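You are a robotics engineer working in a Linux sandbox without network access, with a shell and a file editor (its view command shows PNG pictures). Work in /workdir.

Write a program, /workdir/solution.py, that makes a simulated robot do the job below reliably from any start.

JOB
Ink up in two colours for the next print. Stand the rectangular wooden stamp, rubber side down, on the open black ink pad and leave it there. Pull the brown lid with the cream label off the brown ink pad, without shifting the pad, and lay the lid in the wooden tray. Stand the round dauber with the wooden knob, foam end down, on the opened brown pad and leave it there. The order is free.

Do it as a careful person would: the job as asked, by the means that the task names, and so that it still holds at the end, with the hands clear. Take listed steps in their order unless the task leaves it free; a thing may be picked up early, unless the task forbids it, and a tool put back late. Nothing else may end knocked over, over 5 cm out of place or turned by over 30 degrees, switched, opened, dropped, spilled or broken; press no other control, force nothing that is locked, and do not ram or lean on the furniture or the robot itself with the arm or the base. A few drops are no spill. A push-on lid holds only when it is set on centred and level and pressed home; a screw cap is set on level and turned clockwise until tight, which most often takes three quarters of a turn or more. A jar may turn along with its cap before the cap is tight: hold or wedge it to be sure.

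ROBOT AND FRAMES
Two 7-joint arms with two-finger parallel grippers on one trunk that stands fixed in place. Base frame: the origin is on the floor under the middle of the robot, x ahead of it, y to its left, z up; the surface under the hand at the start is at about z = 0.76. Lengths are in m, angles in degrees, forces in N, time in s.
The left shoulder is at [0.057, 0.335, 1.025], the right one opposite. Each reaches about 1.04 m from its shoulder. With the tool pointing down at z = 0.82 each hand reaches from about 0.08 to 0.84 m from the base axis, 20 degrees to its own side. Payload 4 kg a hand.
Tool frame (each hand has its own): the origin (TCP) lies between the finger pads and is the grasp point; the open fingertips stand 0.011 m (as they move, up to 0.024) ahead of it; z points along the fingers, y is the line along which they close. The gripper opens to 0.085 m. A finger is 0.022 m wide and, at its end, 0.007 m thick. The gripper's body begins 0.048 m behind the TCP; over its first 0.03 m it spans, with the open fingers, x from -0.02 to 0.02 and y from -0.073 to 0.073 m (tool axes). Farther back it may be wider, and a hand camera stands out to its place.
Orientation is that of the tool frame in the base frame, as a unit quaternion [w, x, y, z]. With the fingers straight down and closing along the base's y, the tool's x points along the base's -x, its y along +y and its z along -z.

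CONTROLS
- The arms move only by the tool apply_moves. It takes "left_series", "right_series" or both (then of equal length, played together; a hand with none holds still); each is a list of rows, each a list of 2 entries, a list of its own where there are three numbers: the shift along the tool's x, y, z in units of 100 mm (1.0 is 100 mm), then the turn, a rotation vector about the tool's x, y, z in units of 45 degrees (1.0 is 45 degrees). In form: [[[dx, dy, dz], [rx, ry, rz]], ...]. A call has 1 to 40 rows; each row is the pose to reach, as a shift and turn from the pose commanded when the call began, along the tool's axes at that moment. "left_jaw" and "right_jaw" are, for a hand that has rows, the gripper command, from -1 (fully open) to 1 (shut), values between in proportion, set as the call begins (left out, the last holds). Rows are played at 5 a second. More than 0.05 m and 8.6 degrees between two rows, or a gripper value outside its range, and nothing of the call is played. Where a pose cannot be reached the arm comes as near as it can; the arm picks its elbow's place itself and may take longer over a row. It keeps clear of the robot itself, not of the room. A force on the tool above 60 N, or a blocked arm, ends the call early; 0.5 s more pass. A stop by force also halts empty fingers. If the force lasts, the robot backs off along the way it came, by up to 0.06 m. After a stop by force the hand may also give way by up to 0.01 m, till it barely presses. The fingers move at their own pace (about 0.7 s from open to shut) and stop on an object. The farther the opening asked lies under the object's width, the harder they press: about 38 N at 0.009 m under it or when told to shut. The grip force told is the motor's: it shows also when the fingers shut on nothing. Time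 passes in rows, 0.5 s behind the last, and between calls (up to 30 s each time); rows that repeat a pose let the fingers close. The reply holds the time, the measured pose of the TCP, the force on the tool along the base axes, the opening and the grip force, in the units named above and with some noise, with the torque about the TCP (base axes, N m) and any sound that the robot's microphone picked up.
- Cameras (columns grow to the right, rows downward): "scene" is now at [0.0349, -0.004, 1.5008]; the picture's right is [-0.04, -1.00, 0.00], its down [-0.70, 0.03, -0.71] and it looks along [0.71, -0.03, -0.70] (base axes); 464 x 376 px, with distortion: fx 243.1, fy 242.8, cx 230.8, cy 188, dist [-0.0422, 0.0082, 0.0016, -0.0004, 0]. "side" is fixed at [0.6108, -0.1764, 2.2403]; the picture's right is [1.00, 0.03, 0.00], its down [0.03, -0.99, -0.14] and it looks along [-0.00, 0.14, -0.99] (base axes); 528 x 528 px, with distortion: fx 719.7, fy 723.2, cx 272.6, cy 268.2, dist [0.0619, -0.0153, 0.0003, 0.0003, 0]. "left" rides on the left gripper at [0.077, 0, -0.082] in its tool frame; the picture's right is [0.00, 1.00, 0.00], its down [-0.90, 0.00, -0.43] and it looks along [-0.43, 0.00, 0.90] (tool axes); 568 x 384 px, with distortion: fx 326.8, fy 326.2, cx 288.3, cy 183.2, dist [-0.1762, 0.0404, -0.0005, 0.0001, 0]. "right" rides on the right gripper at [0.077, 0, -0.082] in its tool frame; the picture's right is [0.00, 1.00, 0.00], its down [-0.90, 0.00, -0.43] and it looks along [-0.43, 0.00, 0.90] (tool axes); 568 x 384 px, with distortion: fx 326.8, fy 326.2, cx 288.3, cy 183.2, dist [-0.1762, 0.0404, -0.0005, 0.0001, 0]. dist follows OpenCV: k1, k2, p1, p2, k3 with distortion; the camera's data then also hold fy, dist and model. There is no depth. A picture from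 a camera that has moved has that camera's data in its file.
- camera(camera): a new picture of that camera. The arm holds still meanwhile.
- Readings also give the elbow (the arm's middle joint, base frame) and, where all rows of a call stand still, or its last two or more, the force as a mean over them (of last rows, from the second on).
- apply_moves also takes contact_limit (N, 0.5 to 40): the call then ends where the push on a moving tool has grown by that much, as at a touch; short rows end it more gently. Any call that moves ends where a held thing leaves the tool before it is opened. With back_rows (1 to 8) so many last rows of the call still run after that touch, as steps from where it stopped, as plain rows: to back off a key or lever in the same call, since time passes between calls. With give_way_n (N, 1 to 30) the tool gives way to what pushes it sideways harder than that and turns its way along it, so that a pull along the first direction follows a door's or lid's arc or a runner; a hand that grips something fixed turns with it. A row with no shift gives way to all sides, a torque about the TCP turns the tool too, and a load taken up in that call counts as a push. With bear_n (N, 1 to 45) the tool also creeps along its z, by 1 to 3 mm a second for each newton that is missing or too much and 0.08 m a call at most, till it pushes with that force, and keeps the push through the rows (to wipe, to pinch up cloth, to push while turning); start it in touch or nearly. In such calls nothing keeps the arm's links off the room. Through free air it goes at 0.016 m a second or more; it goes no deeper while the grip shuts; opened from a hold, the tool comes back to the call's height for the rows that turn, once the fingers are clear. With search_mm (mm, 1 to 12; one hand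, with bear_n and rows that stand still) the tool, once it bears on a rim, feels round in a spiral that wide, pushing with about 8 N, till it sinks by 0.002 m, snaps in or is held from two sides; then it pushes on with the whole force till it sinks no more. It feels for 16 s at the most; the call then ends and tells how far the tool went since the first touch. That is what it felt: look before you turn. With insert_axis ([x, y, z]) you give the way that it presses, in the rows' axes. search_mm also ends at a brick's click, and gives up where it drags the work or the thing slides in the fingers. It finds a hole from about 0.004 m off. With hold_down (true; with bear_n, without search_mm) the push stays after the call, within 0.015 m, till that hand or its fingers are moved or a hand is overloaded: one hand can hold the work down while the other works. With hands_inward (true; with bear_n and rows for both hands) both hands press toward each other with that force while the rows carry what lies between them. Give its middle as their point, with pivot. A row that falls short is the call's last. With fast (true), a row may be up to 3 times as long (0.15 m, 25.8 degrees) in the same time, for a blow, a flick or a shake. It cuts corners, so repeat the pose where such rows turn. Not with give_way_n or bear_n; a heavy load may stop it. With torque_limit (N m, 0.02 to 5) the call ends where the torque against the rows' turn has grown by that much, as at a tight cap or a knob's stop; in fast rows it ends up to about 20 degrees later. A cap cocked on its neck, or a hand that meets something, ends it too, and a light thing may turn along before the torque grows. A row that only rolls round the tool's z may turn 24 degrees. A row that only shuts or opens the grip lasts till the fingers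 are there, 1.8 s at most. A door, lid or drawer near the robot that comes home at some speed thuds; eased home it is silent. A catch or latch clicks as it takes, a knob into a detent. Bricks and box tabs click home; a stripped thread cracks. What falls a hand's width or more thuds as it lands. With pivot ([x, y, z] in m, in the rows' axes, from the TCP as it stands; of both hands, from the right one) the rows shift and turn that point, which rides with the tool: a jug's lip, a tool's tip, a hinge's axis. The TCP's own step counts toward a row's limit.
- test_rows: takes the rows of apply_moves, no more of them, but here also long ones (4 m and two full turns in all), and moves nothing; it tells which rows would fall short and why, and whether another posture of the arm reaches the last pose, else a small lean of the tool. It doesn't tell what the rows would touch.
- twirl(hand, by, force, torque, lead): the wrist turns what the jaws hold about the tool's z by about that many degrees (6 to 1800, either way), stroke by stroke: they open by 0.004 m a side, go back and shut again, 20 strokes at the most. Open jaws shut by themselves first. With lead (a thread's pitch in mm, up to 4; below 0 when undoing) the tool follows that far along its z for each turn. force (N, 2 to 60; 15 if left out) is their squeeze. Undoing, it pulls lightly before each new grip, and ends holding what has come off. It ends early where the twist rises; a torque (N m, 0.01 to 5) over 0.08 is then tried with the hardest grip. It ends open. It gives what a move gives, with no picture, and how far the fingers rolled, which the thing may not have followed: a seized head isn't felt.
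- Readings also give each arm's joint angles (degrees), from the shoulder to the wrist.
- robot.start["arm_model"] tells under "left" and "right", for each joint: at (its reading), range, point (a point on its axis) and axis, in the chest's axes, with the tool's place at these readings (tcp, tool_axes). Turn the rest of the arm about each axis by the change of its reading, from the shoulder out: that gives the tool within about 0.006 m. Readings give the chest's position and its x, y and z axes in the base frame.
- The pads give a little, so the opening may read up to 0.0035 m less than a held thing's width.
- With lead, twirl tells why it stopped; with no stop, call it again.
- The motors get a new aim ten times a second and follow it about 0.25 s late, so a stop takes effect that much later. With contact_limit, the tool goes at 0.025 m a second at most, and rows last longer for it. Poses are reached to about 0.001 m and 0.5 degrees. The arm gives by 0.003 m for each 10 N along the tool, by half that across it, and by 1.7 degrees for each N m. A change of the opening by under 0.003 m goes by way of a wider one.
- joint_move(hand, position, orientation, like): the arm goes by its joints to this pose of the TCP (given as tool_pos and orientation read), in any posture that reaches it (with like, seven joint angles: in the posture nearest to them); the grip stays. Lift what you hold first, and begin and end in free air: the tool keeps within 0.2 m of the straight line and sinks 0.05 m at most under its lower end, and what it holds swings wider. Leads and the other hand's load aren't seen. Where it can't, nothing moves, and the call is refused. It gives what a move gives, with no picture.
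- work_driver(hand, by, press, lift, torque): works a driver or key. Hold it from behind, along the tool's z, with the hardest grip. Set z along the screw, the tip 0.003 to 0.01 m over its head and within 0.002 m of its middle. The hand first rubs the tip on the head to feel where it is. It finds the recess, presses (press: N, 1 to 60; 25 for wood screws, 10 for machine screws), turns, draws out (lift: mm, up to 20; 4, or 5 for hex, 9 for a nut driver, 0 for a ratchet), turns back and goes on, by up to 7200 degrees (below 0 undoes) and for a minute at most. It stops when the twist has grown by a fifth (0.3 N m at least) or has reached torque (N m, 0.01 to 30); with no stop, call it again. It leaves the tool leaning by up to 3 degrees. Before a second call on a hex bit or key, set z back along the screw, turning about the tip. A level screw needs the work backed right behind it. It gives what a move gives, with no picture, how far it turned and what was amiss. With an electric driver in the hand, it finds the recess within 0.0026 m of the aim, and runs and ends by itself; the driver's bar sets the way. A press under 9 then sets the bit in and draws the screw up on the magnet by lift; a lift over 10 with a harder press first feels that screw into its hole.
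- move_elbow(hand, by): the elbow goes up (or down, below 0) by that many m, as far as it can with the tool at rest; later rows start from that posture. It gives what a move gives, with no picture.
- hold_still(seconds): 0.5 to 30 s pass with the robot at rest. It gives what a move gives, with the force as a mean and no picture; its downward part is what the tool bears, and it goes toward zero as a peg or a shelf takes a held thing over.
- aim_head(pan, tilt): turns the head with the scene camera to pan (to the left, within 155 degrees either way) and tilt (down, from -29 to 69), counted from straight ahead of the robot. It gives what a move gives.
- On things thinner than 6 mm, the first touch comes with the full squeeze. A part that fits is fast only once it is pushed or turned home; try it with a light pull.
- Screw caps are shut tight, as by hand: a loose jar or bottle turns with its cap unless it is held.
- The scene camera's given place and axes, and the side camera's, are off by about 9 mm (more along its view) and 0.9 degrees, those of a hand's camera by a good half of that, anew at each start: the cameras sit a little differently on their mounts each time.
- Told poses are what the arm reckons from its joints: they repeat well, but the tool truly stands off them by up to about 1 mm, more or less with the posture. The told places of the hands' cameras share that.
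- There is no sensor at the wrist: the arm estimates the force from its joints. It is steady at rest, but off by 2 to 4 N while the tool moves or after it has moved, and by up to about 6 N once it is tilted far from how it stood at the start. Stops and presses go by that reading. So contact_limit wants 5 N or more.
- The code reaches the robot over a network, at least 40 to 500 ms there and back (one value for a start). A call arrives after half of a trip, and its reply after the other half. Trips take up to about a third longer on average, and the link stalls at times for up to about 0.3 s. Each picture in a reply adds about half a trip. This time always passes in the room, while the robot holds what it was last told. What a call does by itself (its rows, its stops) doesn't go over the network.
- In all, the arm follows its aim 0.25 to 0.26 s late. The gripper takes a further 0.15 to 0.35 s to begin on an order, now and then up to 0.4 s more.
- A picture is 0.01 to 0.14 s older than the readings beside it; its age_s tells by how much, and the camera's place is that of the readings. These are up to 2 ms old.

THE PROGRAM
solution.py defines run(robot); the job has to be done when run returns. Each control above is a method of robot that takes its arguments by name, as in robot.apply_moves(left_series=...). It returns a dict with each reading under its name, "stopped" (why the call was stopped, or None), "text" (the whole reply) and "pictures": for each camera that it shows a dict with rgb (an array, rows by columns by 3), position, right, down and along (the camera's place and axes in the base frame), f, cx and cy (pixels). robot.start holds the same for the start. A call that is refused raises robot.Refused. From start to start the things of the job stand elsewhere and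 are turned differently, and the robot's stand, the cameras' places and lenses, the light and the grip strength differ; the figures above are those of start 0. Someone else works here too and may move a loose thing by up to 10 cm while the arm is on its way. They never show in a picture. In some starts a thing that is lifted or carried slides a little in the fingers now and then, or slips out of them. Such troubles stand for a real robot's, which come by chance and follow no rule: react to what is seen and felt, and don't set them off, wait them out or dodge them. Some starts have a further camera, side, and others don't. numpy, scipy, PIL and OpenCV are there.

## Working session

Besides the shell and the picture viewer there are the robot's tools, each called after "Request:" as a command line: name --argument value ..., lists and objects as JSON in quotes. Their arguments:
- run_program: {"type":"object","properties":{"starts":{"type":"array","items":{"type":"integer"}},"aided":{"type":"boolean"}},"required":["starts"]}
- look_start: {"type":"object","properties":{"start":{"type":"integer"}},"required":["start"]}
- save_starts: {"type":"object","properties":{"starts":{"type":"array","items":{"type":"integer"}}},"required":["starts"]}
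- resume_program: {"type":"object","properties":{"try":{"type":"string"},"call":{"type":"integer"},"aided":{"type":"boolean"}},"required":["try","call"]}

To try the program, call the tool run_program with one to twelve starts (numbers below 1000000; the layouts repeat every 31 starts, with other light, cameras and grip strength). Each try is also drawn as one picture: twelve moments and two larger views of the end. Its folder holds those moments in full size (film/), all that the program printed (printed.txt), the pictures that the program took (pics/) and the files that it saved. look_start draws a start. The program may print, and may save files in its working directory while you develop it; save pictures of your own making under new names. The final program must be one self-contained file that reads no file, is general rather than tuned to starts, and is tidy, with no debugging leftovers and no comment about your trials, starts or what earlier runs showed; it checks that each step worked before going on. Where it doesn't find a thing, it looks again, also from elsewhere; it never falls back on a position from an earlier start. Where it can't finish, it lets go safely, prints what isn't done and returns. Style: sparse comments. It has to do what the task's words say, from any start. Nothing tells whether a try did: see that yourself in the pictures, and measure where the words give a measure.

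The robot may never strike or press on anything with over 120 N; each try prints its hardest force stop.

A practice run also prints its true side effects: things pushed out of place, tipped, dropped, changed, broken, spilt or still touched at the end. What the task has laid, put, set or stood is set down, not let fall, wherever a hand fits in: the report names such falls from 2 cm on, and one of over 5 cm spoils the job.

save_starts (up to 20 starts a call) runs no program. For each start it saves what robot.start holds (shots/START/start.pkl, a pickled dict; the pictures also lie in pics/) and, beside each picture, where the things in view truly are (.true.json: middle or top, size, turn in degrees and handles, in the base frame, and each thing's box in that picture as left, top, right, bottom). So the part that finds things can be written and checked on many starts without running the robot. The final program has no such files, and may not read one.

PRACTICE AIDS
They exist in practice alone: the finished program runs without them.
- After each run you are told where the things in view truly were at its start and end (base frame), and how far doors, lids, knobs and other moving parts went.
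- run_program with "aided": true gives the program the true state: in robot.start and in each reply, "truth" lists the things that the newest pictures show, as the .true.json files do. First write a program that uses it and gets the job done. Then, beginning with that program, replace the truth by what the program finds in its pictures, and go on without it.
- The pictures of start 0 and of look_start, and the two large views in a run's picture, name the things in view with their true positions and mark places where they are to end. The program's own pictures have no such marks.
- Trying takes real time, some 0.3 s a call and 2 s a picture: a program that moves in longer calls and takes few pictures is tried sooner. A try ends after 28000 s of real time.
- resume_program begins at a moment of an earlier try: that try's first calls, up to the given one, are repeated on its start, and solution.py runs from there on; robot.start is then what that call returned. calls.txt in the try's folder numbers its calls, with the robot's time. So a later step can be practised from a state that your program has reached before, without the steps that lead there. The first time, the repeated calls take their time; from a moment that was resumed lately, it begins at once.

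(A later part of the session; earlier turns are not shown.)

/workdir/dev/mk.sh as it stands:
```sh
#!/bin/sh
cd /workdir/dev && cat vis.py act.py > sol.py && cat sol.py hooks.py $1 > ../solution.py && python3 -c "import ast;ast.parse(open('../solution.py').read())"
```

```bash
cd /workdir/dev; sed -n 316,420p act.py; cat x3.py; cat hooks.py; cat lg.sh sh.sh; ls /workdir /workdir/*/ | head -80
```

```text
        """Works out how the hand's camera sits on its mount, from four pictures of the lid's label."""
        scale = np.array([0.003, 0.003, 0.006, 0.006, 0.006, 0.006, 0.02, 0.02, 0.1])
        lid, sightings = self.things['lid'], []
        for span, swing, tilt, sight in ((0.28, 0, 28, (0.35, -0.12)), (0.19, 70, 20, (0, -0.12)),
                                         (0.19, -60, 20, (0, -0.12)), (0.17, 0, 12, (-0.25, -0.15))):
            view = self.look_at(lid.apply(UP * 0.013), span, arm, swing=swing * arm.sign, tilt=tilt, sight=sight)
            if not self.spot(view, 'lid', 0.06):
                return False
            sightings.append(trace(view, 'lid', self.things['lid'], 0.002))
        lid = Pose(np.append(lid.p[:2], SHAPES['lid'].foot), spin(self.things['lid'].yaw))

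        def lid_for(x):
            ahead, aside, yaw = (x * scale)[6:]
            return lid.nudged(np.array([ahead, aside, 0, 0, 0, yaw]))

        def errors(x):
            for sighting in sightings:
                sighting.view.remount((x * scale)[:6])
            return np.concatenate([misfit(s, 'lid', lid_for(x)) for s in sightings] + [0.7 * x[:6]])
        result = least_squares(errors, np.zeros(9), loss='soft_l1')
        if np.percentile(np.abs(result.fun), 90) > 1.5 or np.abs(result.x[:6]).max() > 5:
            return False
        arm.mount = (result.x * scale)[:6]
        self.things['lid'] = lid_for(result.x)
        return True

    def closed_pad(self):
        """The brown pad's pose while its lid is on."""
        lid = self.things['lid']
        self.things['brown pad'] = Pose(np.append(lid.p[:2], DESK), spin(lid.yaw))
        return self.things['brown pad']

    def prepare(self):
        for arm in self.arms:
            arm.move(at_least(arm.pose, TRAVEL_HEIGHT + 0.05))
            arm.swing(arm.rest)
        for arm in self.arms:
            if not arm.is_at(arm.rest, 0.02):
                arm.swing(arm.rest)
            arm.look()
        self.locate('lid')
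        for arm in self.arms:
            for _ in range(3):
                if self.calibrate(arm):
                    break
                self.locate('lid')
        self.closed_pad()
        for view in self.stations():
            if all([name in self.things or self.spot(view, name, 0.33) for name in SHAPES]):
                break

    # ---- planning

    def clearance(self, points, ignore):
        """The least distance from points to the known things; very negative under the desk top."""
        gaps = [1.0 if points[:, 2].min() > DESK else -1.0]
        for name, pose in self.things.items():
            if name not in ignore:
                size = np.array(SHAPES[name].size)
                q = pose.local(points) - UP * size[2] / 2
                side = box_distance(q[:, :2], size[:2] / 2, size[0] / 2 if name == 'dauber' else 0.004)
                if name == 'tray':
                    side = np.abs(side + 0.003) - 0.003
                over = np.abs(q[:, 2]) - size[2] / 2
                gaps.append(box_distance(np.column_stack([side, over]) + 1, (1, 1)).min())
        return min(gaps)

    def cost(self, arm, pose, opening, ignore, reach=0.712):
        strain = arm.strain(pose, reach)
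        if strain == np.inf:
            return strain
        return strain + crowding(self.clearance(pose.apply(hand_points(opening)), ignore))

    def targets(self, name):
        onto = GOES_ON[name]
        yaws = range(0, 360, {'stamp': 180, 'lid': 90, 'dauber': 15}[name])
        return [self.things[onto] @ Pose(UP * BED[onto][2], spin(yaw)) for yaw in yaws]

    def best_place(self, arm, name, targets, held, start, opening, reach=0.712):
        """The cost and the tool pose for setting a held thing down at one of the targets."""
        goals = [target @ held.inverse() for target in targets]
        return cheapest((self.cost(arm, goal, opening, [name], reach) + (angle_between(start, goal) / 120) ** 4, goal)
                        for goal in goals)

    def best_grip(self, name, targets):
        thing = self.things[name]
        picks = [Plan(grip.cost + self.cost(arm, thing @ grip.pose, grip.opening, [name]), arm, grip)
                 for arm in self.arms for grip in grips(name, thing)]
        best = Plan(np.inf, None, None)
        for cost, arm, grip in sorted(picks, key=lambda pick: pick.cost):
            if cost < best.cost:
                cost += self.best_place(arm, name, targets, grip.pose.inverse(), thing @ grip.pose, grip.opening)[0]
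                best = cheapest([best, Plan(cost, arm, grip)])
        return best

    def best_opening(self):
        """The cost, the hand that holds the brown pad's base, its grip, and the other hand's grip on the lid."""
        pad, lid = self.closed_pad(), self.things['lid']

        def grip(arm, thing, pose):
            cost, opening = cheapest((self.cost(arm, thing @ pose, opening, ['lid', 'brown pad']) + extra, opening)
                                     for opening, extra in ((0.079, 0), (0.075, 1)))
            return Grip(pose, 0.068, opening, cost)
        options = []
        for holder, yaw, back, tilt in product(self.arms, (0, 180), (0.025, 0.031, 0.037, 0.018, 0.012), (60, 50, 40)):

CASES=[((0.6,-0.25),0),((0.55,-0.3),90),((0.5,-0.3),200),((0.7,-0.3),180),((0.55,-0.16),300),((0.72,-0.28),260)]
def run(robot):
    job=Job(robot); L,R=job.arms
    job.prepare(); job.see_to('lid')
    for xy,d in CASES:
        try:
            job.locate('dauber')
            target=Pose((*xy,DESK)); tg=[target@Pose((0,0,0),spin(y)) for y in range(0,360,30)]
            c,arm,grip=job.best_grip('dauber',tg); job.other(arm).park(); job.take(arm,'dauber',grip)
            g=job.aim(arm,tg); job.carry(arm,g)
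            lean=Pose(g.p+UP*0.003,turn(spin(d+90)[:,0]*np.radians(-0 + 36))@g.R)
            arm.move(lean+UP*0.02); arm.move(lean,step=0.01); arm.set_width(0.07); arm.load=None
            job.things['dauber']=target; job.withdraw()
            t=[t for t in robot.camera(camera='scene')['truth'] if t['name']=='ink dauber']
            print('CASE',xy,d,[(x['centre'],x['tilt']) for x in t])
            job.attempts['dauber']=2; job.see_to('dauber')
            t=[t for t in robot.camera(camera='scene')['truth'] if t['name'] in('ink dauber','sepia ink pad')]
            print(' ->',job.done,job.attempts['dauber']-2,[(x['centre'],x['tilt']) for x in t])
        except (Trouble,robot.Refused) as e:
            print('X',e); job.withdraw()


# ---- dev hooks
import pickle, time, sys as _sys
_N=[0]
def _log(*a):
    with open('log.txt','a') as f: f.write(' '.join(str(x) for x in a)+'\n')
def _ps(p): return None if p is None else f'{np.round(p.p,4).tolist()} y{p.yaw:.1f} l{p.lean:.1f}'
def _who():
    f=_sys._getframe(2); o=[]
    while f and len(o)<3:
        n=f.f_code.co_name
        if not n.startswith('_') and n not in('move','play','<lambda>'): o.append(n)
        f=f.f_back
    return '<'.join(o)
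def _state(a):
    r=a.readings; s=a.side
    return f"{s[0]} t{r['clock']:.0f} {r[s+'_tool_pos']} y{a.pose.yaw:.0f} t{180-a.pose.lean:.0f} F{r[s+'_ft_force']} w{a.width} g{a.squeeze} q{[round(x) for x in r[s+'_joint angles']]} {r.get('stopped') or ''} {[l for l in r.get('text','').split(chr(10)) if 'heard' in l or 'out of reach' in l] or ''}"
def _wrap(cls,name,after):
    old=getattr(cls,name)
    def _new(self,*a,**k):
        out=old(self,*a,**k); after(self,out,*a,**k); return out
    setattr(cls,name,_new)
_wrap(Arm,'play',lambda s,o,*a,**k:_log(' ',_who(),_state(s)))
_wrap(Arm,'swing',lambda s,o,*a,**k:_log('  swing',_state(s)))
def _pic(s,v):
    v.n=_N[0]; pickle.dump(dict(pic=v.picture,mount=s.mount,gains=s.gains,p=s.pose.p,R=s.pose.R,width=s.width,side=s.side),open(f'v{_N[0]:03d}.pkl','wb')); _N[0]+=1
_wrap(Arm,'look',_pic)
_S=[]
_fit0=fit
def fit(views,name,pose,*a,**k):
    out=_fit0(views,name,pose,*a,**k); _S.append(round(out[1],2)); return out
def _sp(s,o,view,name,*a,**k):
    _log('SPOT',view.n,name,o,_ps(s.things.get(name)),_S[:],_who()); _S.clear()
_wrap(Job,'spot',_sp)
def _ld(s,o,arm,view=None):
    if view is not None: _log('LOAD',view.n,arm.load.name,o,np.round(arm.load.held.p,4).tolist(),_ps(arm.pose@arm.load.held),_S[:]); _S.clear()
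_wrap(Job,'check_load',_ld)
_wrap(Job,'calibrate',lambda s,o,arm:_log('CAL',arm.side,o,np.round(arm.mount*1000,1).tolist(),_ps(s.things['lid'])))
_wrap(Job,'is_placed',lambda s,o,name:_log('PLACED',name,o,GOES_ON[name] in s.things and _ps(s.things[GOES_ON[name]].inverse()@s.things[name])))
_wrap(Job,'take',lambda s,o,arm,name,g:_log('GRIP',name,arm.side,_ps(g.pose),np.round(g[1:],3).tolist()))
_wrap(Job,'hold_pad',lambda s,o,arm,g:_log('GRIP hold',arm.side,_ps(g.pose),np.round(g[1:],3).tolist()))
_wrap(Job,'shift',lambda s,o,name,t:_log('GRIP shifted',name,_ps(s.things[name])))
_print0=print
def print(*a): _print0(*a); _log('PRINT',*a)
#!/bin/sh
# brief digest of runs: lg.sh 012
for d in /workdir/runs/$1_*; do echo "== $(basename $d)"; grep -E "^(CAL.*False|PLACED|PRINT|GRIP|LOAD.*False)|left the tool|out of reach|swing.*travel" $d/log.txt | sed 's/np.float64//g; s/\([0-9]\.[0-9]\{4\}\)[0-9]*/\1/g' | awk '!/^PLACED.*True/ || !s[$2]++' | cut -c1-${2:-150}; done
#!/bin/sh
# sh.sh run from to : log excerpt
sed -n "/$2/,/$3/p" /workdir/runs/$1/log.txt | sed -E 's/np.float64//g; s/([0-9]\.[0-9]{4})[0-9]*/\1/g; s/q\[[^]]*\]//; s/<[a-z_<>]*//; s/stopped in row [0-9]+ \([a-z ]*\): //' | head -${4:-40} | cut -c1-${5:-140}
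/workdir:
dev
pics
runs
shots
solution.py
start0

/workdir/dev/:
act.py
act_old.py
cal0.pkl
cal1.pkl
cal2.pkl
common.py
data.py
e1.py
e2.py
e3.py
hooks.py
ik.py
lg.sh
lib0.py
m1.py
m2.py
m3.py
m4.py
mk.sh
p1.py
p2.py
rp.py
s1.png
scene.png
sh.sh
sheet.png
sheet.py
sheet2.png
side.png
sol.py
t1.py
t2.py
t3.py
t4.py
t5.py
t6.py
vis.py
vis_old.py
x1.py
x2.py
x3.py

/workdir/pics/:

/workdir/runs/:
003_start0
004_start0
005_start0
006_start1
007_start2
007_start3
007_start7
007_start9
008_start10
008_start11
008_start12
008_start24
008_start4
008_start5
008_start6
008_start8
009_start5
010_start5
011_start5
012_start11
012_start12
012_start2
012_start24
013_start12
014_start2
015_start11
```

```bash
cd /workdir/dev; cat vis.py
```

```text
"""Inks up in two colours: stamp on the black pad, brown lid in the tray, dauber on the brown pad."""
from collections import namedtuple
from contextlib import suppress
from copy import copy
from functools import lru_cache
from itertools import product

import cv2
import numpy as np
from scipy import ndimage
from scipy.optimize import least_squares, minimize
from scipy.spatial.transform import Rotation

DESK = 0.76
UP = np.array([0.0, 0.0, 1.0])


# ---------------------------------------------------------------- geometry

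def turn(vector):
    return Rotation.from_rotvec(vector).as_matrix()


def spin(yaw):
    return turn(UP * np.radians(yaw))


def wrap(angle, period=360):
    return (angle + period / 2) % period - period / 2


def distance(a, b):
    return float(np.linalg.norm(np.subtract(a, b)))


class Pose:
    def __init__(self, p, R=np.eye(3)):
        self.p, self.R = np.array(p, float), R

    def __matmul__(self, other):
        return Pose(self.apply(other.p), self.R @ other.R)

    def __add__(self, shift):
        return Pose(self.p + shift, self.R)

    def __sub__(self, shift):
        return Pose(self.p - shift, self.R)

    def inverse(self):
        return Pose(-self.p @ self.R, self.R.T)

    def apply(self, points):
        return np.asarray(points) @ self.R.T + self.p

    def local(self, points):
        return (np.asarray(points) - self.p) @ self.R

    def nudged(self, step, axes=np.eye(3)):
        return Pose(self.p + axes @ step[:3], turn(axes @ step[3:]) @ self.R)

    @property
    def yaw(self):
        return float(np.degrees(np.arctan2(self.R[1, 0], self.R[0, 0])))

    @property
    def lean(self):
        return float(np.degrees(np.arccos(np.clip(self.R[2, 2], -1, 1))))


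def box_distance(points, half, radius=0.0):
    """Signed distance from a centred box with rounded corners."""
    d = np.abs(points) - (np.asarray(half) - radius)
    return np.linalg.norm(np.maximum(d, 0), axis=-1) + np.minimum(d.max(-1), 0) - radius


def hand_axes(heading, tilt):
    """Fingers down and camera outward; tilt leans the fingertips toward the heading."""
    return spin(heading) @ turn([0, -np.radians(tilt), 0]) @ np.diag([1.0, -1.0, -1.0])


def fingertip(width):
    """How far the fingertips stand ahead of the TCP; they swing on a link as they close."""
    return np.sqrt(0.057 ** 2 - (width / 2 - 0.0063) ** 2) - 0.033


def tip_drop(width, tilt):
    """How far the lowest corner of a finger lies under the TCP."""
    return fingertip(width) * np.cos(np.radians(tilt)) + 0.011 * abs(np.sin(np.radians(tilt)))


def hand_boxes(width):
    """Lower and upper corners in the tool frame: fingers, knuckles, palm, wrist and camera."""
    gap, tip = width / 2, fingertip(width)
    half = np.array([[(-0.011, gap, tip - 0.038), (0.011, gap + 0.0135, tip)],
                     [(-0.014, gap + 0.003, tip - 0.065), (0.014, gap + 0.031, tip - 0.033)]])
    rest = [[(-0.02, -0.073, -0.078), (0.02, 0.073, -0.048)],
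            [(-0.04, -0.05, -0.2), (0.04, 0.05, -0.078)],
            [(0.04, -0.025, -0.115), (0.098, 0.025, -0.072)]]
    return np.sort(np.concatenate([half, half * (1, -1, 1), rest]), axis=1)


def box_points(low, high, spacing):
    axes = [np.linspace(a, b, int((b - a) / spacing) + 2) for a, b in zip(low, high)]
    points = np.array(list(product(*axes)))
    return points[((points == low) | (points == high)).any(1)]


# ---------------------------------------------------------------- the things

# A thing's frame lies in the middle of its foot, x along its length.
# mark: half length, half width and corner radius of the outline that is fitted to the picture.
# levels: the outline's height, and its height on a side that faces the camera.
# bands: (from, to, weight) by distance from that outline, for the first rough search.
Shape = namedtuple('Shape', 'size foot mark levels edge feature bands')
SIDE_POINTS = 18
PAD = (0.092, 0.069, 0.017)
GROOVE = (0.0386, 0.02735, 0.004)
SHAPES = {
    'stamp': Shape((0.066, 0.034, 0.025), DESK + 0.003, (0.02775, 0.0119, 0.003), (0.025, 0.025), 'line', 'pale',
                   [(-1, -0.007, -0.6), (-0.005, 0.004, 1), (0.007, 0.012, -0.4)]),
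    'lid': Shape((0.092, 0.069, 0.013), DESK + 0.008, (0.038, 0.025, 0.0094), (0.013, 0.013), 'label', 'cream',
                 [(-0.008, -0.001, 1), (0.001, 0.007, -1)]),
    'black pad': Shape(PAD, DESK + 0.002, GROOVE, (0.017, 0.012), 'line', 'plain dark',
                       [(-1, 0.001, 1), (0.004, 0.014, -1)]),
    'brown pad': Shape(PAD, DESK, GROOVE, (0.017, 0.012), 'line', 'brown',
                       [(-1, 0.006, 1), (0.009, 0.018, -1)]),
    'tray': Shape((0.2, 0.14, 0.025), DESK, (0.1005, 0.0705, 0.004), (0.021, 0.007), 'wall', 'brown',
                  [(-0.025, 0, 1), (0.002, 0.016, -1)]),
    'dauber': Shape((0.034, 0.034, 0.07), DESK, None, None, None, 'wood', None),
}
DAUBER_WOOD = [(0.008, 0.017), (0.0125, 0.017), (0.02, 0.007), (0.038, 0.0075),
               (0.05, 0.0115), (0.057, 0.013), (0.066, 0.0095), (0.07, 0.0055)]  # height, radius
DAUBER_RINGS = np.array([[(r * np.cos(a), r * np.sin(a), z) for a in np.arange(24) * np.pi / 12]
                         for z, r in DAUBER_WOOD])
KNOB = np.array([0, 0, 0.057])

# How far a fit may move a pose: shifts (m) and turns (rad).
FLAT = np.array([0.03, 0.03, 0.001, 0, 0, 1])
SLIDE = np.array([0.03, 0.03, 0, 0, 0, 1])
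LEVEL = np.array([0.03, 0.03, 0.02, 0, 0, 1])
LOOSE = np.array([0.03, 0.03, 0.02, 0.15, 0.15, 1])
HELD = np.array([0.01, 0.003, 0.01, 0.03, 0.2, 0.03])


def body(name, pose):
    """Points whose hull is the thing; the first half of them lie on its foot."""
    a, b, height = SHAPES[name].size
    if name == 'dauber':
        rim = DAUBER_RINGS[0, :, :2]
        return pose.apply([(x, y, 0) for x, y in rim] + [(0.7 * x, 0.7 * y, height) for x, y in rim])
    return pose.apply([(x, y, z) for z in (0, height) for x in (-a / 2, a / 2) for y in (-b / 2, b / 2)])


def lying(knob, foot):
    """The dauber on its side, from the middles of its knob and its foot."""
    x, y, z = knob - foot
    axes = spin(np.degrees(np.arctan2(y, x))) @ turn([0, np.arctan2(np.hypot(x, y), z), 0])
    return Pose(knob - axes @ KNOB, axes)


# ---------------------------------------------------------------- pictures

class View:
    """A hand camera's picture with its colours balanced and its mounting error taken out."""

    def __init__(self, picture, mount, gains, tool, width):
        self.picture = picture
        self.rgb = cv2.GaussianBlur(picture['rgb'].astype(np.float32), (0, 0), 0.6) * np.float32(gains)
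        self.matrix = np.array([[picture['f'], 0, picture['cx']], [0, picture['fy'], picture['cy']], [0, 0, 1]])
        self.lens = np.array(picture['dist'], float)
        self.told = Pose(picture['position'], np.column_stack([picture[k] for k in ('right', 'down', 'along')]))
        self.remount(mount)
        self.clear = np.pad(np.ones(np.array(self.rgb.shape[:2]) - 4, np.uint8), 2)
        for low, high in hand_boxes(width)[:4]:
            self.hide(tool.apply(box_points(low, high, 0.02)))

    def hide(self, body):
        cv2.fillConvexPoly(self.clear, cv2.convexHull(np.int32(self.project(body))), 0)

    def without(self, bodies):
        view = copy(self)
        view.clear = self.clear.copy()
        for body in bodies:
            view.hide(body)
        return view

    def remount(self, mount):
        self.eye = self.told @ Pose(mount[:3], turn(mount[3:]))

    def project(self, points):
        q = self.eye.local(points)
        x, y = (np.clip(q[..., i] / np.maximum(q[..., 2], 1e-3), -1.4, 1.4) for i in (0, 1))
        k1, k2, p1, p2 = self.lens[:4]
        r = x * x + y * y
        bulge = 1 + k1 * r + k2 * r * r
        bent = np.stack([x * bulge + 2 * p1 * x * y + p2 * (r + 2 * x * x),
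                         y * bulge + 2 * p2 * x * y + p1 * (r + 2 * y * y)], -1)
        return bent * np.diag(self.matrix)[:2] + self.matrix[:2, 2]

    def rays(self, pixels):
        """Directions in the camera's own axes."""
        flat = cv2.undistortPoints(np.float64(pixels).reshape(-1, 1, 2), self.matrix, self.lens)[:, 0]
        return np.column_stack([flat, np.ones(len(flat))])

    def shows(self, points):
        pixels = np.clip(np.rint(self.project(points)), 0, np.array(self.clear.shape[::-1]) - 1).astype(int)
        return self.clear[pixels[..., 1], pixels[..., 0]] > 0

    def colours(self, points):
        pixels = np.float32(self.project(points))
        return cv2.remap(self.rgb, pixels[..., 0], pixels[..., 1], cv2.INTER_LINEAR, borderMode=cv2.BORDER_REPLICATE)


def grey_gains(picture):
    """Channel gains that make the desk, the commonest surface, neutral."""
    rgb = cv2.blur(picture['rgb'].astype(np.float32), (7, 7))[::4, ::4].reshape(-1, 3)
    rgb = rgb[(rgb.min(1) > 45) & (rgb.max(1) < 220)]
    cast = np.log(rgb / rgb[:, 1:2])
    centre = np.zeros(3)
    for spread in (0.3, 0.15, 0.06):
        near = np.abs(cast - centre).max(1) < spread
        if near.any():
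            centre = np.median(cast[near], 0)
    return np.exp(-centre)


def light(rgb):
    return np.log(rgb.mean(-1) + 10)


def warmth(rgb):
    return (rgb[..., 0] - rgb[..., 2]) / (rgb.sum(-1) + 30)


def feature(name, rgb):
    if name == 'cream':
        return np.log(rgb[..., 2] + 10) - 2 * warmth(rgb)
    if name == 'pale':
        return light(rgb) + 6 * np.clip((rgb[..., 1] - rgb[..., 2]) / (rgb.sum(-1) + 30), 0, 0.07)
    if name == 'plain dark':
        return -cv2.dilate(light(rgb), np.ones((9, 9)))
    if name == 'brown':
        return np.clip(warmth(rgb) / 0.12, 0, 1)
    red, green, blue = np.moveaxis(rgb, -1, 0)
    return np.clip(350 * (green - blue - 0.5 * np.abs(red - green)) / (green + 40), 0, 55)


def outline(mark):
    """Points on the straight sides of a mark, and their outward normals."""
    a, b, r = mark
    points, normals = [], []
    for side, t in product((-1, 1), np.linspace(-1, 1, SIDE_POINTS)):
        points += [(side * a, t * (b - r), 0), (t * (a - r), side * b, 0)]
        normals += [(side, 0, 0), (0, side, 0)]
    return np.array(points), np.array(normals, float)


Trace = namedtuple('Trace', 'view rays heights sides hidden')


def trace(view, name, pose, reach):
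    """Finds the thing's outline in the picture, up to reach from where pose puts it."""
    shape = SHAPES[name]
    points, normals = outline(shape.mark)
    facing = ((pose.local(view.eye.p) - points) * normals).sum(1) > 0
    points[:, 2] = np.where(facing, shape.levels[1], shape.levels[0])
    pixel = distance(view.eye.p, pose.p) / view.picture['f']
    step = max(pixel, 0.0005) / 3
    arm = 6
    offsets = np.arange(-int(reach / step) - 2 * arm, int(reach / step) + 2 * arm + 1) * step
    probes = pose.apply(points[:, None] + offsets[:, None] * normals[:, None])
    rgb = view.colours(probes)
    if shape.edge == 'line':
        profile = light(rgb)
        response = np.minimum(np.roll(profile, arm, 1), np.roll(profile, -arm, 1)) - profile
        least = 0.04
    else:
        if shape.edge == 'label':
            profile = ndimage.grey_closing(np.sqrt(rgb[..., 2]) / 10, size=(1, int(0.002 / step) | 1))
        else:
            profile = np.clip(warmth(rgb) * 6, 0, 1.2)
        response = np.roll(profile, arm, 1) - np.roll(profile, -arm, 1)
        response = ndimage.gaussian_filter1d(response, 3, axis=1)
        least = 0.15
    response = np.where(np.abs(offsets) <= reach, response, -1) * view.shows(probes)
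    nearness = (1 - 0.5 * (offsets / reach) ** 2).clip(0.1)
    best = (np.tanh(response / (6 * least)) * nearness).argmax(1).clip(arm, len(offsets) - arm)
    rows = np.arange(len(points))
    for _ in range(arm - 2):
        best += np.stack([response[rows, best + k] for k in (-1, 0, 1)]).argmax(0) - 1
    before, peak, after = (response[rows, best + k] for k in (-1, 0, 1))
    fine = (0.5 * (before - after) / np.minimum(before - 2 * peak + after, -1e-6)).clip(-0.5, 0.5)
    found = pose.apply(points + (offsets[best] + fine * step)[:, None] * normals)
    keep = (peak > least) & (np.minimum(before, after) > 0)
    sides = np.tile([0, 1], len(points) // 2) + 2 * (rows >= len(points) // 2)
    hidden = ~view.shows(probes[:, np.abs(offsets) < 2 * pixel]).all(1) & ~keep
    return Trace(view, view.rays(view.project(found))[keep], points[keep, 2], sides[keep], sides[hidden])


def misfit(found, name, pose):
    """How far each traced point lies from the outline, in pixels."""
    eye = pose.inverse() @ found.view.eye
    rays = found.rays @ eye.R.T
    points = eye.p + rays * ((found.heights - eye.p[2]) / rays[:, 2])[:, None]
    a, b, r = SHAPES[name].mark
    return box_distance(points[:, :2], (a, b), r) * found.view.picture['f'] / np.linalg.norm(eye.p)


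def fit_outline(view, name, pose, freedom, axes, reach):
    tolerance = 2.5 if name == 'tray' else 1.0
    step = np.zeros(6)
    for span in (reach, reach / 2, reach / 4, reach / 4):
        found = trace(view, name, pose.nudged(step * freedom, axes), max(span, 0.002))

        def errors(x):
            return np.append(misfit(found, name, pose.nudged(x * freedom, axes)) / tolerance, x / 2)
        step = least_squares(errors, step, loss='cauchy', f_scale=max(0.5, span / 0.003), max_nfev=12).x
    pose = pose.nudged(step * freedom, axes)
    hits = np.bincount(found.sides[np.abs(misfit(found, name, pose)) < tolerance], minlength=4) / SIDE_POINTS
    hidden = np.bincount(found.hidden, minlength=4) / SIDE_POINTS
    # A hidden stretch counts half as much as the stretches in view do.
    shares = hits + 0.5 * hidden * hits.mean() / max(1 - hidden.mean(), 0.33)
    return pose, float(min(shares.mean(), np.sort(shares)[1] + 0.2))


def has_its_colours(view, name, pose):
    shape = SHAPES[name]
    points, normals = outline(shape.mark)

    def band(measure, offset):
        places = pose.apply(points + offset * normals + UP * shape.size[2])
        return np.where(view.shows(places), measure(view.colours(places[None])[0]), np.nan)

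    def typical(values, share=50):
        return np.nanpercentile(values, share) if np.isfinite(values).any() else np.nan
    if name == 'lid':
        return typical(band(warmth, 0.004)) > 0.055 and typical(band(light, -0.005) - band(light, 0.004)) > 0.3
    if name == 'stamp':
        lettered = typical(band(light, -0.008) - band(light, 0.002), 20) < -0.2
        return lettered and (typical(band(warmth, 0.002)) > 0.03 or typical(band(light, 0.002)) > 5.4)
    tint, brightness = typical(band(warmth, -0.004)), typical(band(light, -0.004))
    if name == 'black pad':
        return tint < 0.05 and brightness < 4.9 and typical(abs(band(light, -0.004) - band(light, -0.007))) < 0.12
    return tint > 0.08 and tint > 1.5 * typical(band(warmth, 0.018), 35) and brightness < 5.1


def cut_out(image, low, size):
    return cv2.warpAffine(image, np.float32([[1, 0, -low[0]], [0, 1, -low[1]]]), tuple(size), flags=cv2.INTER_NEAREST)


def silhouette_match(view, wood, pose, doubt=0.4):
    """How well the dauber's silhouette covers the wood-coloured patch there, and no more."""
    rings = view.project(pose.apply(DAUBER_RINGS))
    fringe = int(0.008 * view.picture['f'] / max(distance(view.eye.p, pose.p), 0.1)) + 1
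    low = rings.min((0, 1)).astype(int) - fringe
    size = rings.max((0, 1)).astype(int) + fringe + 1 - low
    patch, clear = cut_out(wood, low, size), cut_out(view.clear, low, size)
    mask = np.zeros(patch.shape, np.uint8)
    for pair in zip(rings, rings[1:]):
        cv2.fillConvexPoly(mask, cv2.convexHull(np.int32((np.concatenate(pair) - low) * 16)), 255, cv2.LINE_AA, 4)
    mask = cv2.erode(mask, np.ones((3, 3))) / np.float32(255)
    ring = cv2.dilate(mask, np.ones((2 * fringe + 1,) * 2)) - mask
    inside, outside = mask * clear, ring * clear
    if inside.sum() < 0.6 * mask.sum() + 20 or outside.max() < 1:
        return 0.0
    level, ground = (patch * inside).sum() / inside.sum(), np.median(patch[outside > 0.5])
    woody = np.clip((patch - ground) / max(level - ground, 20) * 2 - 0.5, 0, 1)
    spill = (woody * outside).sum() + doubt * (ring - outside).sum()
    return float((woody * inside).sum() / (inside.sum() + spill) * np.clip((level - ground) / 25, 0, 1))


def fit_dauber(view, pose, freedom, axes):
    wood = feature('wood', view.rgb)
    doubt = 0 if freedom is HELD else 0.4
    free = np.flatnonzero(freedom[:5] if pose.lean < 45 else freedom)

    def moved(x):
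        step = np.zeros(6)
        step[free] = x
        return pose.nudged(step * freedom, axes)

    def cost(x):
        return 0.02 * (x @ x) - silhouette_match(view, wood, moved(x), doubt)
    x = np.zeros(len(free))
    for size in (0.3, 0.1):
        result = minimize(cost, x, method='Nelder-Mead',
                          options=dict(initial_simplex=x + size * np.eye(len(x) + 1, len(x)), xatol=0.005, fatol=1))
        x = result.x
    return moved(x), -float(result.fun)


def fit(view, name, pose, freedom=FLAT, axes=np.eye(3)):
    """Refines a pose; gives it back with a score from 0 to 1."""
    if name == 'dauber':
        return fit_dauber(view, pose, freedom, axes)
    best, best_score = pose, 0.0
    for reach in (0.004, 0.01):
        fitted, score = fit_outline(view, name, pose, freedom, axes, reach)
        if score > best_score and has_its_colours(view, name, fitted):
            best, best_score = fitted, score
        if best_score > 0.93:
            break
    return best, best_score


def side_kernels(shape, yaw, half, cell):
    """One filter for each side of a thing's mark, made of the shape's bands."""
    patch = np.stack(np.meshgrid(*[np.arange(-half, half + 1) * cell] * 2, indexing='ij'), -1) @ spin(yaw)[:2, :2]
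    d = box_distance(patch, shape.mark[:2], shape.mark[2])
    scaled = patch / shape.mark[:2]
    side = np.concatenate([scaled, -scaled], -1).argmax(-1)
    kernels = np.zeros((4,) + d.shape, np.float32)
    for k, (low, high, weight) in product(range(4), shape.bands):
        band = (side == k) & (d >= low) & (d < high)
        kernels[k] += band * weight / band.sum()
    return kernels


def guesses(view, name, middle, radius, count):
    """The likeliest places of a thing within radius of middle, from the picture laid flat."""
    shape, cell = SHAPES[name], 0.004 if name == 'tray' else 0.002
    half = int((np.hypot(*shape.size[:2]) / 2 + 0.015) / cell)
    cells = int(radius / cell) + half + 2
    span = (np.arange(-2 * cells, 2 * cells) + 0.5) * cell / 2
    fine = np.stack(np.meshgrid(span, span, [0.0], indexing='ij'), -1)[:, :, 0] + middle
    lift = UP * shape.size[2] * (0.5 if name == 'dauber' else 1)
    image, grid = (cv2.resize(np.float32(a), None, fx=0.5, fy=0.5, interpolation=cv2.INTER_AREA)
                   for a in (feature(shape.feature, view.colours(fine + lift)), fine))
    shown = view.shows(grid + lift)
    if not shown.any():
        return []
    image[~shown] = np.median(image[shown])

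    def peaks(score):
        score = score * shown * (np.linalg.norm(grid - middle, axis=-1) <= radius)
        found = np.argwhere((score == ndimage.maximum_filter(score, 9)) & (score > max(0, 0.2 * score.max())))
        return sorted(map(tuple, found), key=lambda at: -score[at])
    if name == 'dauber':
        blobs = peaks(cv2.GaussianBlur(image, (0, 0), 4) - cv2.GaussianBlur(image, (0, 0), 12))
        return [Pose(grid[at]) for at in blobs[:count]]
    yaws = np.arange(-90, 90, 7.5)
    kernels = [side_kernels(shape, yaw, half, cell) for yaw in yaws]
    scores = np.array([cv2.filter2D(image, -1, k.sum(0)) for k in kernels])
    ranked = []
    for i, j in peaks(scores.max(0))[:40]:
        k = scores[:, i, j].argmax()
        sides = (kernels[k] * image[i - half:i + half + 1, j - half:j + half + 1]).sum((1, 2))
        ranked.append((np.sort(sides)[:2].sum(), Pose(grid[i, j], spin(yaws[k]))))
    return [pose for _, pose in sorted(ranked, key=lambda r: -r[0])[:count]]


def refine(view, name, pose):
    """Fits a thing that rests somewhere; the stamp and the lid may lie at any height or lean."""
    if name == 'dauber':
        return fit(view, name, pose, SLIDE)
    if name not in ('stamp', 'lid'):
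        fitted, score = fit(view, name, pose)
        return Pose(np.append(fitted.p[:2], pose.p[2]), fitted.R), score
    level, score = fit(view, name, Pose(pose.p, spin(pose.yaw)), LEVEL)
    leaning, leaning_score = fit(view, name, level if pose.lean < 1 else pose, LOOSE)
    if leaning.lean > 6 and leaning_score >= score:
        return leaning, leaning_score
    return level, score


def fit_held(view, name, tool, held):
    """Fits a thing between the fingers, where it may have slid down or swung."""
    best, best_score = tool @ held, 0.0
    for slide, swing in product((0, 0.009, 0.018), (0, 0.3, -0.3)):
        start = tool @ Pose(np.zeros(3), turn([0, swing, 0])) @ held - UP * slide
        pose, score = fit(view, name, start, HELD, tool.R)
        if score > best_score + 0.03:
            best, best_score = pose, score
        if best_score > 0.72:
            break
    return best, best_score
```

```bash
cd /workdir/dev; ./mk.sh; tail -3 ../solution.py
```

```text
_wrap(Job,'shift',lambda s,o,name,t:_log('GRIP shifted',name,_ps(s.things[name])))
_print0=print
def print(*a): _print0(*a); _log('PRINT',*a)
```

Request:
run_program --starts '[13,14,15,16,17,18,19,20]'

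```text
start 13: the program ran to its end; ended at 297 s after 155 calls; force stops 0; side effects: none; picture: runs/017_start13/film.png
truly, at the start (base frame, m): wooden stamp middle [0.815, 0.183, 0.776], turned -90.0 degrees; black ink pad middle [0.859, -0.009, 0.771], turned -74.0 degrees; sepia ink pad middle [0.59, 0.0, 0.768], turned 0.0 degrees; tray for finished cards middle [0.539, 0.251, 0.772], turned 179.0 degrees; ink dauber middle [0.494, -0.262, 0.795], turned 107.0 degrees; ink pad lid middle [0.59, 0.0, 0.775], turned 0.0 degrees; white tag middle [0.74, -0.46, 0.76], turned -96.0 degrees; square acrylic block middle [0.752, -0.021, 0.77], turned -77.0 degrees; ink pad lid middle [0.814, -0.128, 0.766], turned -4.0 degrees; long lettering stamp middle [0.752, -0.021, 0.764], turned 103.0 degrees
truly, at the end (base frame, m): wooden stamp middle [0.859, -0.01, 0.792], turned -73.0 degrees; black ink pad middle [0.86, -0.01, 0.771], turned -73.0 degrees; sepia ink pad middle [0.588, 0.005, 0.768], turned 2.0 degrees; tray for finished cards middle [0.539, 0.251, 0.772], turned 179.0 degrees; ink dauber middle [0.587, 0.003, 0.812], turned 125.0 degrees; ink pad lid middle [0.538, 0.25, 0.771], turned -2.0 degrees; white tag middle [0.74, -0.46, 0.76], turned -96.0 degrees; heat tool cord middle [0.662, -0.646, 0.765]; kraft backing card middle [0.735, -0.6, 0.76], turned -86.0 degrees; heat tool middle [0.86, -0.458, 0.788], turned -90.0 degrees
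truly, parts that move: heat tool switch slides from 0 (shut) to 12 (open) mm: 0 at the start, 0 to 0 on the way, 0 at the end
All three steps are done.

start 14: the program ran to its end; ended at 348 s after 204 calls; force stops 0; side effects: sepia pad was pushed out of place; picture: runs/017_start14/film.png
truly, at the start (base frame, m): wooden stamp middle [0.765, 0.183, 0.776], turned -90.0 degrees; black ink pad middle [0.809, -0.009, 0.771], turned -74.0 degrees; sepia ink pad middle [0.54, 0.0, 0.768], turned 0.0 degrees; tray for finished cards middle [0.478, 0.334, 0.772], turned -77.0 degrees; ink dauber middle [0.402, -0.261, 0.795], turned 158.0 degrees; ink pad lid middle [0.54, 0.0, 0.775], turned 0.0 degrees; pink ledger card middle [0.766, 0.183, 0.763], turned -82.0 degrees; square acrylic block middle [0.702, -0.022, 0.77], turned -77.0 degrees; scrap paper sheet middle [0.806, 0.222, 0.763], its own corners [[0.672, 0.369, 0.763], [0.715, 0.046, 0.763], [0.939, 0.076, 0.763], [0.896, 0.399, 0.763]], 100% lying open; long lettering stamp middle [0.702, -0.022, 0.764], turned 103.0 degrees; white tag middle [0.69, -0.46, 0.76], turned -96.0 degrees; ink pad lid middle [0.764, -0.128, 0.766], turned -4.0 degrees
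truly, at the end (base frame, m): wooden stamp middle [0.809, -0.01, 0.792], turned -74.0 degrees; black ink pad middle [0.809, -0.01, 0.771], turned -74.0 degrees; sepia ink pad middle [0.465, 0.333, 0.773], turned 13.0 degrees; tray for finished cards middle [0.478, 0.334, 0.772], turned -77.0 degrees; ink dauber middle [0.402, -0.261, 0.795], turned 158.0 degrees; ink pad lid middle [0.465, 0.333, 0.78], turned 13.0 degrees; white tag middle [0.69, -0.46, 0.76], turned -96.0 degrees; heat tool cord middle [0.612, -0.646, 0.765]; kraft backing card middle [0.685, -0.6, 0.76], turned -86.0 degrees; heat tool switch middle [0.81, -0.471, 0.82], slid to 0.0 (shut 0.0, open 0.012); heat tool middle [0.81, -0.458, 0.788], turned -90.0 degrees
truly, parts that move: heat tool switch slides from 0 (shut) to 12 (open) mm: 0 at the start, 0 to 0 on the way, 0 at the end
lid: the lid slipped out of the fingers
lid: the lid slipped out of the fingers
lid: the lid slipped out of the fingers
Not done: the brown lid is not lying in the tray; the dauber is not standing on the brown pad

start 15: the program ran to its end; ended at 347 s after 192 calls; force stops 0; side effects: none; picture: runs/017_start15/film.png
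truly, at the start (base frame, m): wooden stamp middle [0.815, 0.133, 0.776], turned -90.0 degrees; black ink pad middle [0.859, -0.059, 0.771], turned -74.0 degrees; sepia ink pad middle [0.59, -0.05, 0.768], turned 0.0 degrees; tray for finished cards middle [0.594, 0.254, 0.772], turned 145.0 degrees; ink dauber middle [0.465, -0.16, 0.795], turned 142.0 degrees; ink pad lid middle [0.59, -0.05, 0.775], turned 0.0 degrees; ink pad lid middle [0.814, -0.178, 0.766], turned -4.0 degrees; white tag middle [0.74, -0.51, 0.76], turned -96.0 degrees; square acrylic block middle [0.752, -0.071, 0.77], turned -77.0 degrees; long lettering stamp middle [0.752, -0.071, 0.764], turned 103.0 degrees; heat tool switch middle [0.86, -0.521, 0.82], slid to 0.0 (shut 0.0, open 0.012); long acrylic block middle [0.92, -0.3, 0.765], turned -6.0 degrees; heat tool middle [0.86, -0.508, 0.788], turned -90.0 degrees
truly, at the end (base frame, m): wooden stamp middle [0.857, -0.061, 0.792], turned -73.0 degrees; black ink pad middle [0.859, -0.059, 0.771], turned -74.0 degrees; sepia ink pad middle [0.592, -0.049, 0.768], turned -2.0 degrees; tray for finished cards middle [0.594, 0.254, 0.772], turned 145.0 degrees; ink dauber middle [0.59, -0.05, 0.812], turned 141.0 degrees; ink pad lid middle [0.592, 0.255, 0.771], turned -35.0 degrees; white tag middle [0.74, -0.51, 0.76], turned -96.0 degrees; heat tool cord middle [0.662, -0.696, 0.765]; kraft backing card middle [0.735, -0.65, 0.76], turned -86.0 degrees; heat tool switch middle [0.86, -0.521, 0.82], slid to 0.0 (shut 0.0, open 0.012)
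truly, parts that move: heat tool switch slides from 0 (shut) to 12 (open) mm: 0 at the start, 0 to 0 on the way, 0 at the end
lid: the lid slipped out of the fingers
All three steps are done.

start 16: the program ran to its end; ended at 363 s after 200 calls; force stops 0; side effects: pink card was pushed out of place; pink card got a coat, a mark or a print that wasn't asked; picture: runs/017_start16/film.png
truly, at the start (base frame, m): wooden stamp middle [0.715, 0.183, 0.776], turned -90.0 degrees; black ink pad middle [0.759, -0.009, 0.771], turned -74.0 degrees; sepia ink pad middle [0.49, 0.0, 0.768], turned 0.0 degrees; tray for finished cards middle [0.499, 0.389, 0.772], turned 161.0 degrees; ink dauber middle [0.441, -0.132, 0.795], turned -19.0 degrees; ink pad lid middle [0.49, 0.0, 0.775], turned 0.0 degrees; pink ledger card middle [0.716, 0.183, 0.763], turned -82.0 degrees; ink pad lid middle [0.714, -0.128, 0.766], turned -4.0 degrees; square acrylic block middle [0.652, -0.022, 0.77], turned -77.0 degrees; scrap paper sheet middle [0.756, 0.222, 0.763], its own corners [[0.622, 0.369, 0.763], [0.665, 0.046, 0.763], [0.889, 0.076, 0.763], [0.846, 0.399, 0.763]], 100% lying open; long lettering stamp middle [0.652, -0.022, 0.764], turned 103.0 degrees; white tag middle [0.64, -0.46, 0.76], turned -96.0 degrees; long acrylic block middle [0.82, -0.25, 0.765], turned -6.0 degrees; heat tool middle [0.76, -0.458, 0.788], turned -90.0 degrees; craft mat middle [0.849, 0.216, 0.761], turned -90.0 degrees
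truly, at the end (base frame, m): wooden stamp middle [0.76, -0.01, 0.792], turned -75.0 degrees; black ink pad middle [0.759, -0.01, 0.771], turned -74.0 degrees; sepia ink pad middle [0.486, -0.004, 0.768], turned -2.0 degrees; tray for finished cards middle [0.499, 0.389, 0.772], turned 161.0 degrees; ink dauber middle [0.485, -0.005, 0.812], turned -5.0 degrees; ink pad lid middle [0.494, 0.389, 0.771], turned -20.0 degrees; white tag middle [0.64, -0.46, 0.76], turned -96.0 degrees; heat tool cord middle [0.562, -0.646, 0.765]; kraft backing card middle [0.635, -0.6, 0.76], turned -86.0 degrees; heat tool middle [0.76, -0.458, 0.788], turned -90.0 degrees; scrap paper sheet middle [0.751, 0.205, 0.763], its own corners [[0.628, 0.361, 0.763], [0.649, 0.036, 0.763], [0.874, 0.05, 0.763], [0.854, 0.375, 0.763]], 100% lying open; heat tool plug middle [0.795, -0.673, 0.835], turned 180.0 degrees
stamp: the stamp slipped out of the fingers
lid: the lid slipped out of the fingers
All three steps are done.

start 17: the program ran to its end; ended at 417 s after 227 calls; force stops 0; side effects: none; picture: runs/017_start17/film.png
truly, at the start (base frame, m): wooden stamp middle [0.715, 0.183, 0.776], turned -90.0 degrees; black ink pad middle [0.759, -0.009, 0.771], turned -74.0 degrees; sepia ink pad middle [0.49, 0.0, 0.768], turned 0.0 degrees; tray for finished cards middle [0.474, 0.177, 0.772], turned 131.0 degrees; ink dauber middle [0.541, -0.289, 0.795], turned 87.0 degrees; ink pad lid middle [0.49, 0.0, 0.775], turned 0.0 degrees; ink pad lid middle [0.714, -0.128, 0.766], turned -4.0 degrees; square acrylic block middle [0.652, -0.022, 0.77], turned -77.0 degrees; white tag middle [0.64, -0.46, 0.76], turned -96.0 degrees; long lettering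 stamp middle [0.652, -0.022, 0.764], turned 103.0 degrees; heat tool switch middle [0.76, -0.471, 0.82], slid to 0.0 (shut 0.0, open 0.012); manila tag middle [0.635, 0.955, 0.76], turned -82.0 degrees; long acrylic block middle [0.82, -0.25, 0.765], turned -6.0 degrees; heat tool middle [0.76, -0.458, 0.788], turned -90.0 degrees
truly, at the end (base frame, m): wooden stamp middle [0.76, -0.009, 0.792], turned -74.0 degrees; black ink pad middle [0.76, -0.009, 0.771], turned -74.0 degrees; sepia ink pad middle [0.492, 0.001, 0.768], turned 0.0 degrees; tray for finished cards middle [0.474, 0.177, 0.772], turned 131.0 degrees; ink dauber middle [0.492, 0.001, 0.812], turned 132.0 degrees; white tag middle [0.64, -0.46, 0.76], turned -96.0 degrees; heat tool switch middle [0.76, -0.471, 0.82], slid to 0.0 (shut 0.0, open 0.012); ink pad lid middle [0.474, 0.175, 0.771], turned -50.0 degrees; heat tool cord middle [0.562, -0.646, 0.765]; kraft backing card middle [0.635, -0.6, 0.76], turned -86.0 degrees; heat tool middle [0.76, -0.458, 0.788], turned -90.0 degrees; pink ledger card middle [0.716, 0.183, 0.763], turned -82.0 degrees; scrap paper sheet middle [0.756, 0.222, 0.763], its own corners [[0.622, 0.369, 0.763], [0.665, 0.046, 0.763], [0.889, 0.076, 0.763], [0.846, 0.399, 0.763]], 100% lying open; heat tool plug middle [0.795, -0.673, 0.835], turned 180.0 degrees
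truly, parts that move: heat tool switch slides from 0 (shut) to 12 (open) mm: 0 at the start, 0 to 0 on the way, 0 at the end
lid: the lid did not come free
lid: the lid did not come free
All three steps are done.

start 18: the program ran to its end; ended at 322 s after 169 calls; force stops 0; side effects: none; picture: runs/017_start18/film.png
truly, at the start (base frame, m): wooden stamp middle [0.765, 0.133, 0.776], turned -90.0 degrees; black ink pad middle [0.809, -0.059, 0.771], turned -74.0 degrees; sepia ink pad middle [0.54, -0.05, 0.768], turned 0.0 degrees; tray for finished cards middle [0.471, 0.362, 0.772], turned -82.0 degrees; ink dauber middle [0.666, -0.375, 0.795], turned 88.0 degrees; ink pad lid middle [0.54, -0.05, 0.775], turned 0.0 degrees; pink ledger card middle [0.765, 0.133, 0.763], turned -82.0 degrees; square acrylic block middle [0.702, -0.072, 0.77], turned -77.0 degrees; long lettering stamp middle [0.702, -0.072, 0.764], turned 103.0 degrees; scrap paper sheet middle [0.806, 0.172, 0.763], its own corners [[0.672, 0.319, 0.763], [0.715, -0.004, 0.763], [0.939, 0.026, 0.763], [0.896, 0.349, 0.763]], 100% lying open; ink pad lid middle [0.764, -0.178, 0.766], turned -4.0 degrees; white tag middle [0.69, -0.51, 0.76], turned -96.0 degrees
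truly, at the end (base frame, m): wooden stamp middle [0.806, -0.059, 0.792], turned -74.0 degrees; black ink pad middle [0.809, -0.059, 0.771], turned -74.0 degrees; sepia ink pad middle [0.537, -0.049, 0.768], turned 0.0 degrees; tray for finished cards middle [0.471, 0.362, 0.772], turned -82.0 degrees; ink dauber middle [0.536, -0.049, 0.812], turned 117.0 degrees; ink pad lid middle [0.47, 0.361, 0.771], turned 9.0 degrees; white tag middle [0.69, -0.51, 0.76], turned -96.0 degrees; heat tool cord middle [0.612, -0.696, 0.765]; heat tool switch middle [0.81, -0.521, 0.82], slid to 0.0 (shut 0.0, open 0.012); kraft backing card middle [0.685, -0.65, 0.76], turned -86.0 degrees; heat tool middle [0.81, -0.508, 0.788], turned -90.0 degrees; ink pad lid middle [0.764, -0.178, 0.766], turned -4.0 degrees
truly, parts that move: heat tool switch slides from 0 (shut) to 12 (open) mm: 0 at the start, 0 to 0 on the way, 0 at the end
lid: the lid slipped out of the fingers
All three steps are done.

start 19: the program ran to its end; ended at 305 s after 153 calls; force stops 0; side effects: none; picture: runs/017_start19/film.png
truly, at the start (base frame, m): wooden stamp middle [0.815, 0.233, 0.776], turned -90.0 degrees; black ink pad middle [0.859, 0.041, 0.771], turned -74.0 degrees; sepia ink pad middle [0.59, 0.05, 0.768], turned 0.0 degrees; tray for finished cards middle [0.524, 0.403, 0.772], turned 25.0 degrees; ink dauber middle [0.683, -0.171, 0.795], turned 164.0 degrees; ink pad lid middle [0.59, 0.05, 0.775], turned 0.0 degrees; white tag middle [0.74, -0.41, 0.76], turned -96.0 degrees; ink pad lid middle [0.814, -0.078, 0.766], turned -4.0 degrees; square acrylic block middle [0.752, 0.029, 0.77], turned -77.0 degrees; long lettering stamp middle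 [0.752, 0.029, 0.764], turned 103.0 degrees; pink ledger card middle [0.815, 0.233, 0.763], turned -82.0 degrees
truly, at the end (base frame, m): wooden stamp middle [0.858, 0.04, 0.792], turned -74.0 degrees; black ink pad middle [0.859, 0.04, 0.771], turned -73.0 degrees; sepia ink pad middle [0.587, 0.049, 0.768], turned 2.0 degrees; tray for finished cards middle [0.524, 0.403, 0.772], turned 25.0 degrees; ink dauber middle [0.586, 0.048, 0.812], turned -180.0 degrees; ink pad lid middle [0.518, 0.398, 0.771], turned 25.0 degrees; heat tool cord middle [0.662, -0.596, 0.765]; white tag middle [0.74, -0.41, 0.76], turned -96.0 degrees; kraft backing card middle [0.735, -0.55, 0.76], turned -86.0 degrees; heat tool switch middle [0.86, -0.421, 0.82], slid to 0.0 (shut 0.0, open 0.012); heat tool middle [0.86, -0.408, 0.788], turned -90.0 degrees
truly, parts that move: heat tool switch slides from 0 (shut) to 12 (open) mm: 0 at the start, 0 to 0 on the way, 0 at the end
All three steps are done.

start 20: the program ran to its end; ended at 261 s after 150 calls; force stops 0; side effects: none; picture: runs/017_start20/film.png
truly, at the start (base frame, m): wooden stamp middle [0.765, 0.183, 0.776], turned -90.0 degrees; black ink pad middle [0.809, -0.009, 0.771], turned -74.0 degrees; sepia ink pad middle [0.54, 0.0, 0.768], turned 0.0 degrees; tray for finished cards middle [0.526, 0.186, 0.772], turned 30.0 degrees; ink dauber middle [0.675, -0.362, 0.795], turned -100.0 degrees; ink pad lid middle [0.54, 0.0, 0.775], turned 0.0 degrees; square acrylic block middle [0.702, -0.021, 0.77], turned -77.0 degrees; white tag middle [0.69, -0.46, 0.76], turned -96.0 degrees; long lettering stamp middle [0.702, -0.021, 0.764], turned 103.0 degrees; pink ledger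 card middle [0.765, 0.183, 0.763], turned -82.0 degrees; scrap paper sheet middle [0.805, 0.223, 0.763], its own corners [[0.672, 0.369, 0.763], [0.715, 0.046, 0.763], [0.939, 0.076, 0.763], [0.896, 0.399, 0.763]], 100% lying open; ink pad lid middle [0.764, -0.128, 0.766], turned -4.0 degrees; heat tool switch middle [0.81, -0.471, 0.82], slid to 0.0 (shut 0.0, open 0.012); heat tool middle [0.81, -0.458, 0.788], turned -90.0 degrees; kraft backing card middle [0.685, -0.6, 0.76], turned -86.0 degrees; heat tool cord middle [0.612, -0.646, 0.765]
truly, at the end (base frame, m): wooden stamp middle [0.809, -0.011, 0.792], turned -73.0 degrees; black ink pad middle [0.809, -0.009, 0.771], turned -74.0 degrees; sepia ink pad middle [0.538, 0.002, 0.768], turned 1.0 degrees; tray for finished cards middle [0.526, 0.186, 0.772], turned 30.0 degrees; ink dauber middle [0.537, 0.002, 0.812], turned -69.0 degrees; white tag middle [0.69, -0.46, 0.76], turned -96.0 degrees; ink pad lid middle [0.524, 0.187, 0.771], turned -60.0 degrees; heat tool cord middle [0.612, -0.646, 0.765]; kraft backing card middle [0.685, -0.6, 0.76], turned -86.0 degrees; heat tool switch middle [0.81, -0.471, 0.82], slid to 0.0 (shut 0.0, open 0.012); heat tool middle [0.81, -0.458, 0.788], turned -90.0 degrees
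truly, parts that move: heat tool switch slides from 0 (shut) to 12 (open) mm: 0 at the start, 0 to 0 on the way, 0 at the end
All three steps are done.
```

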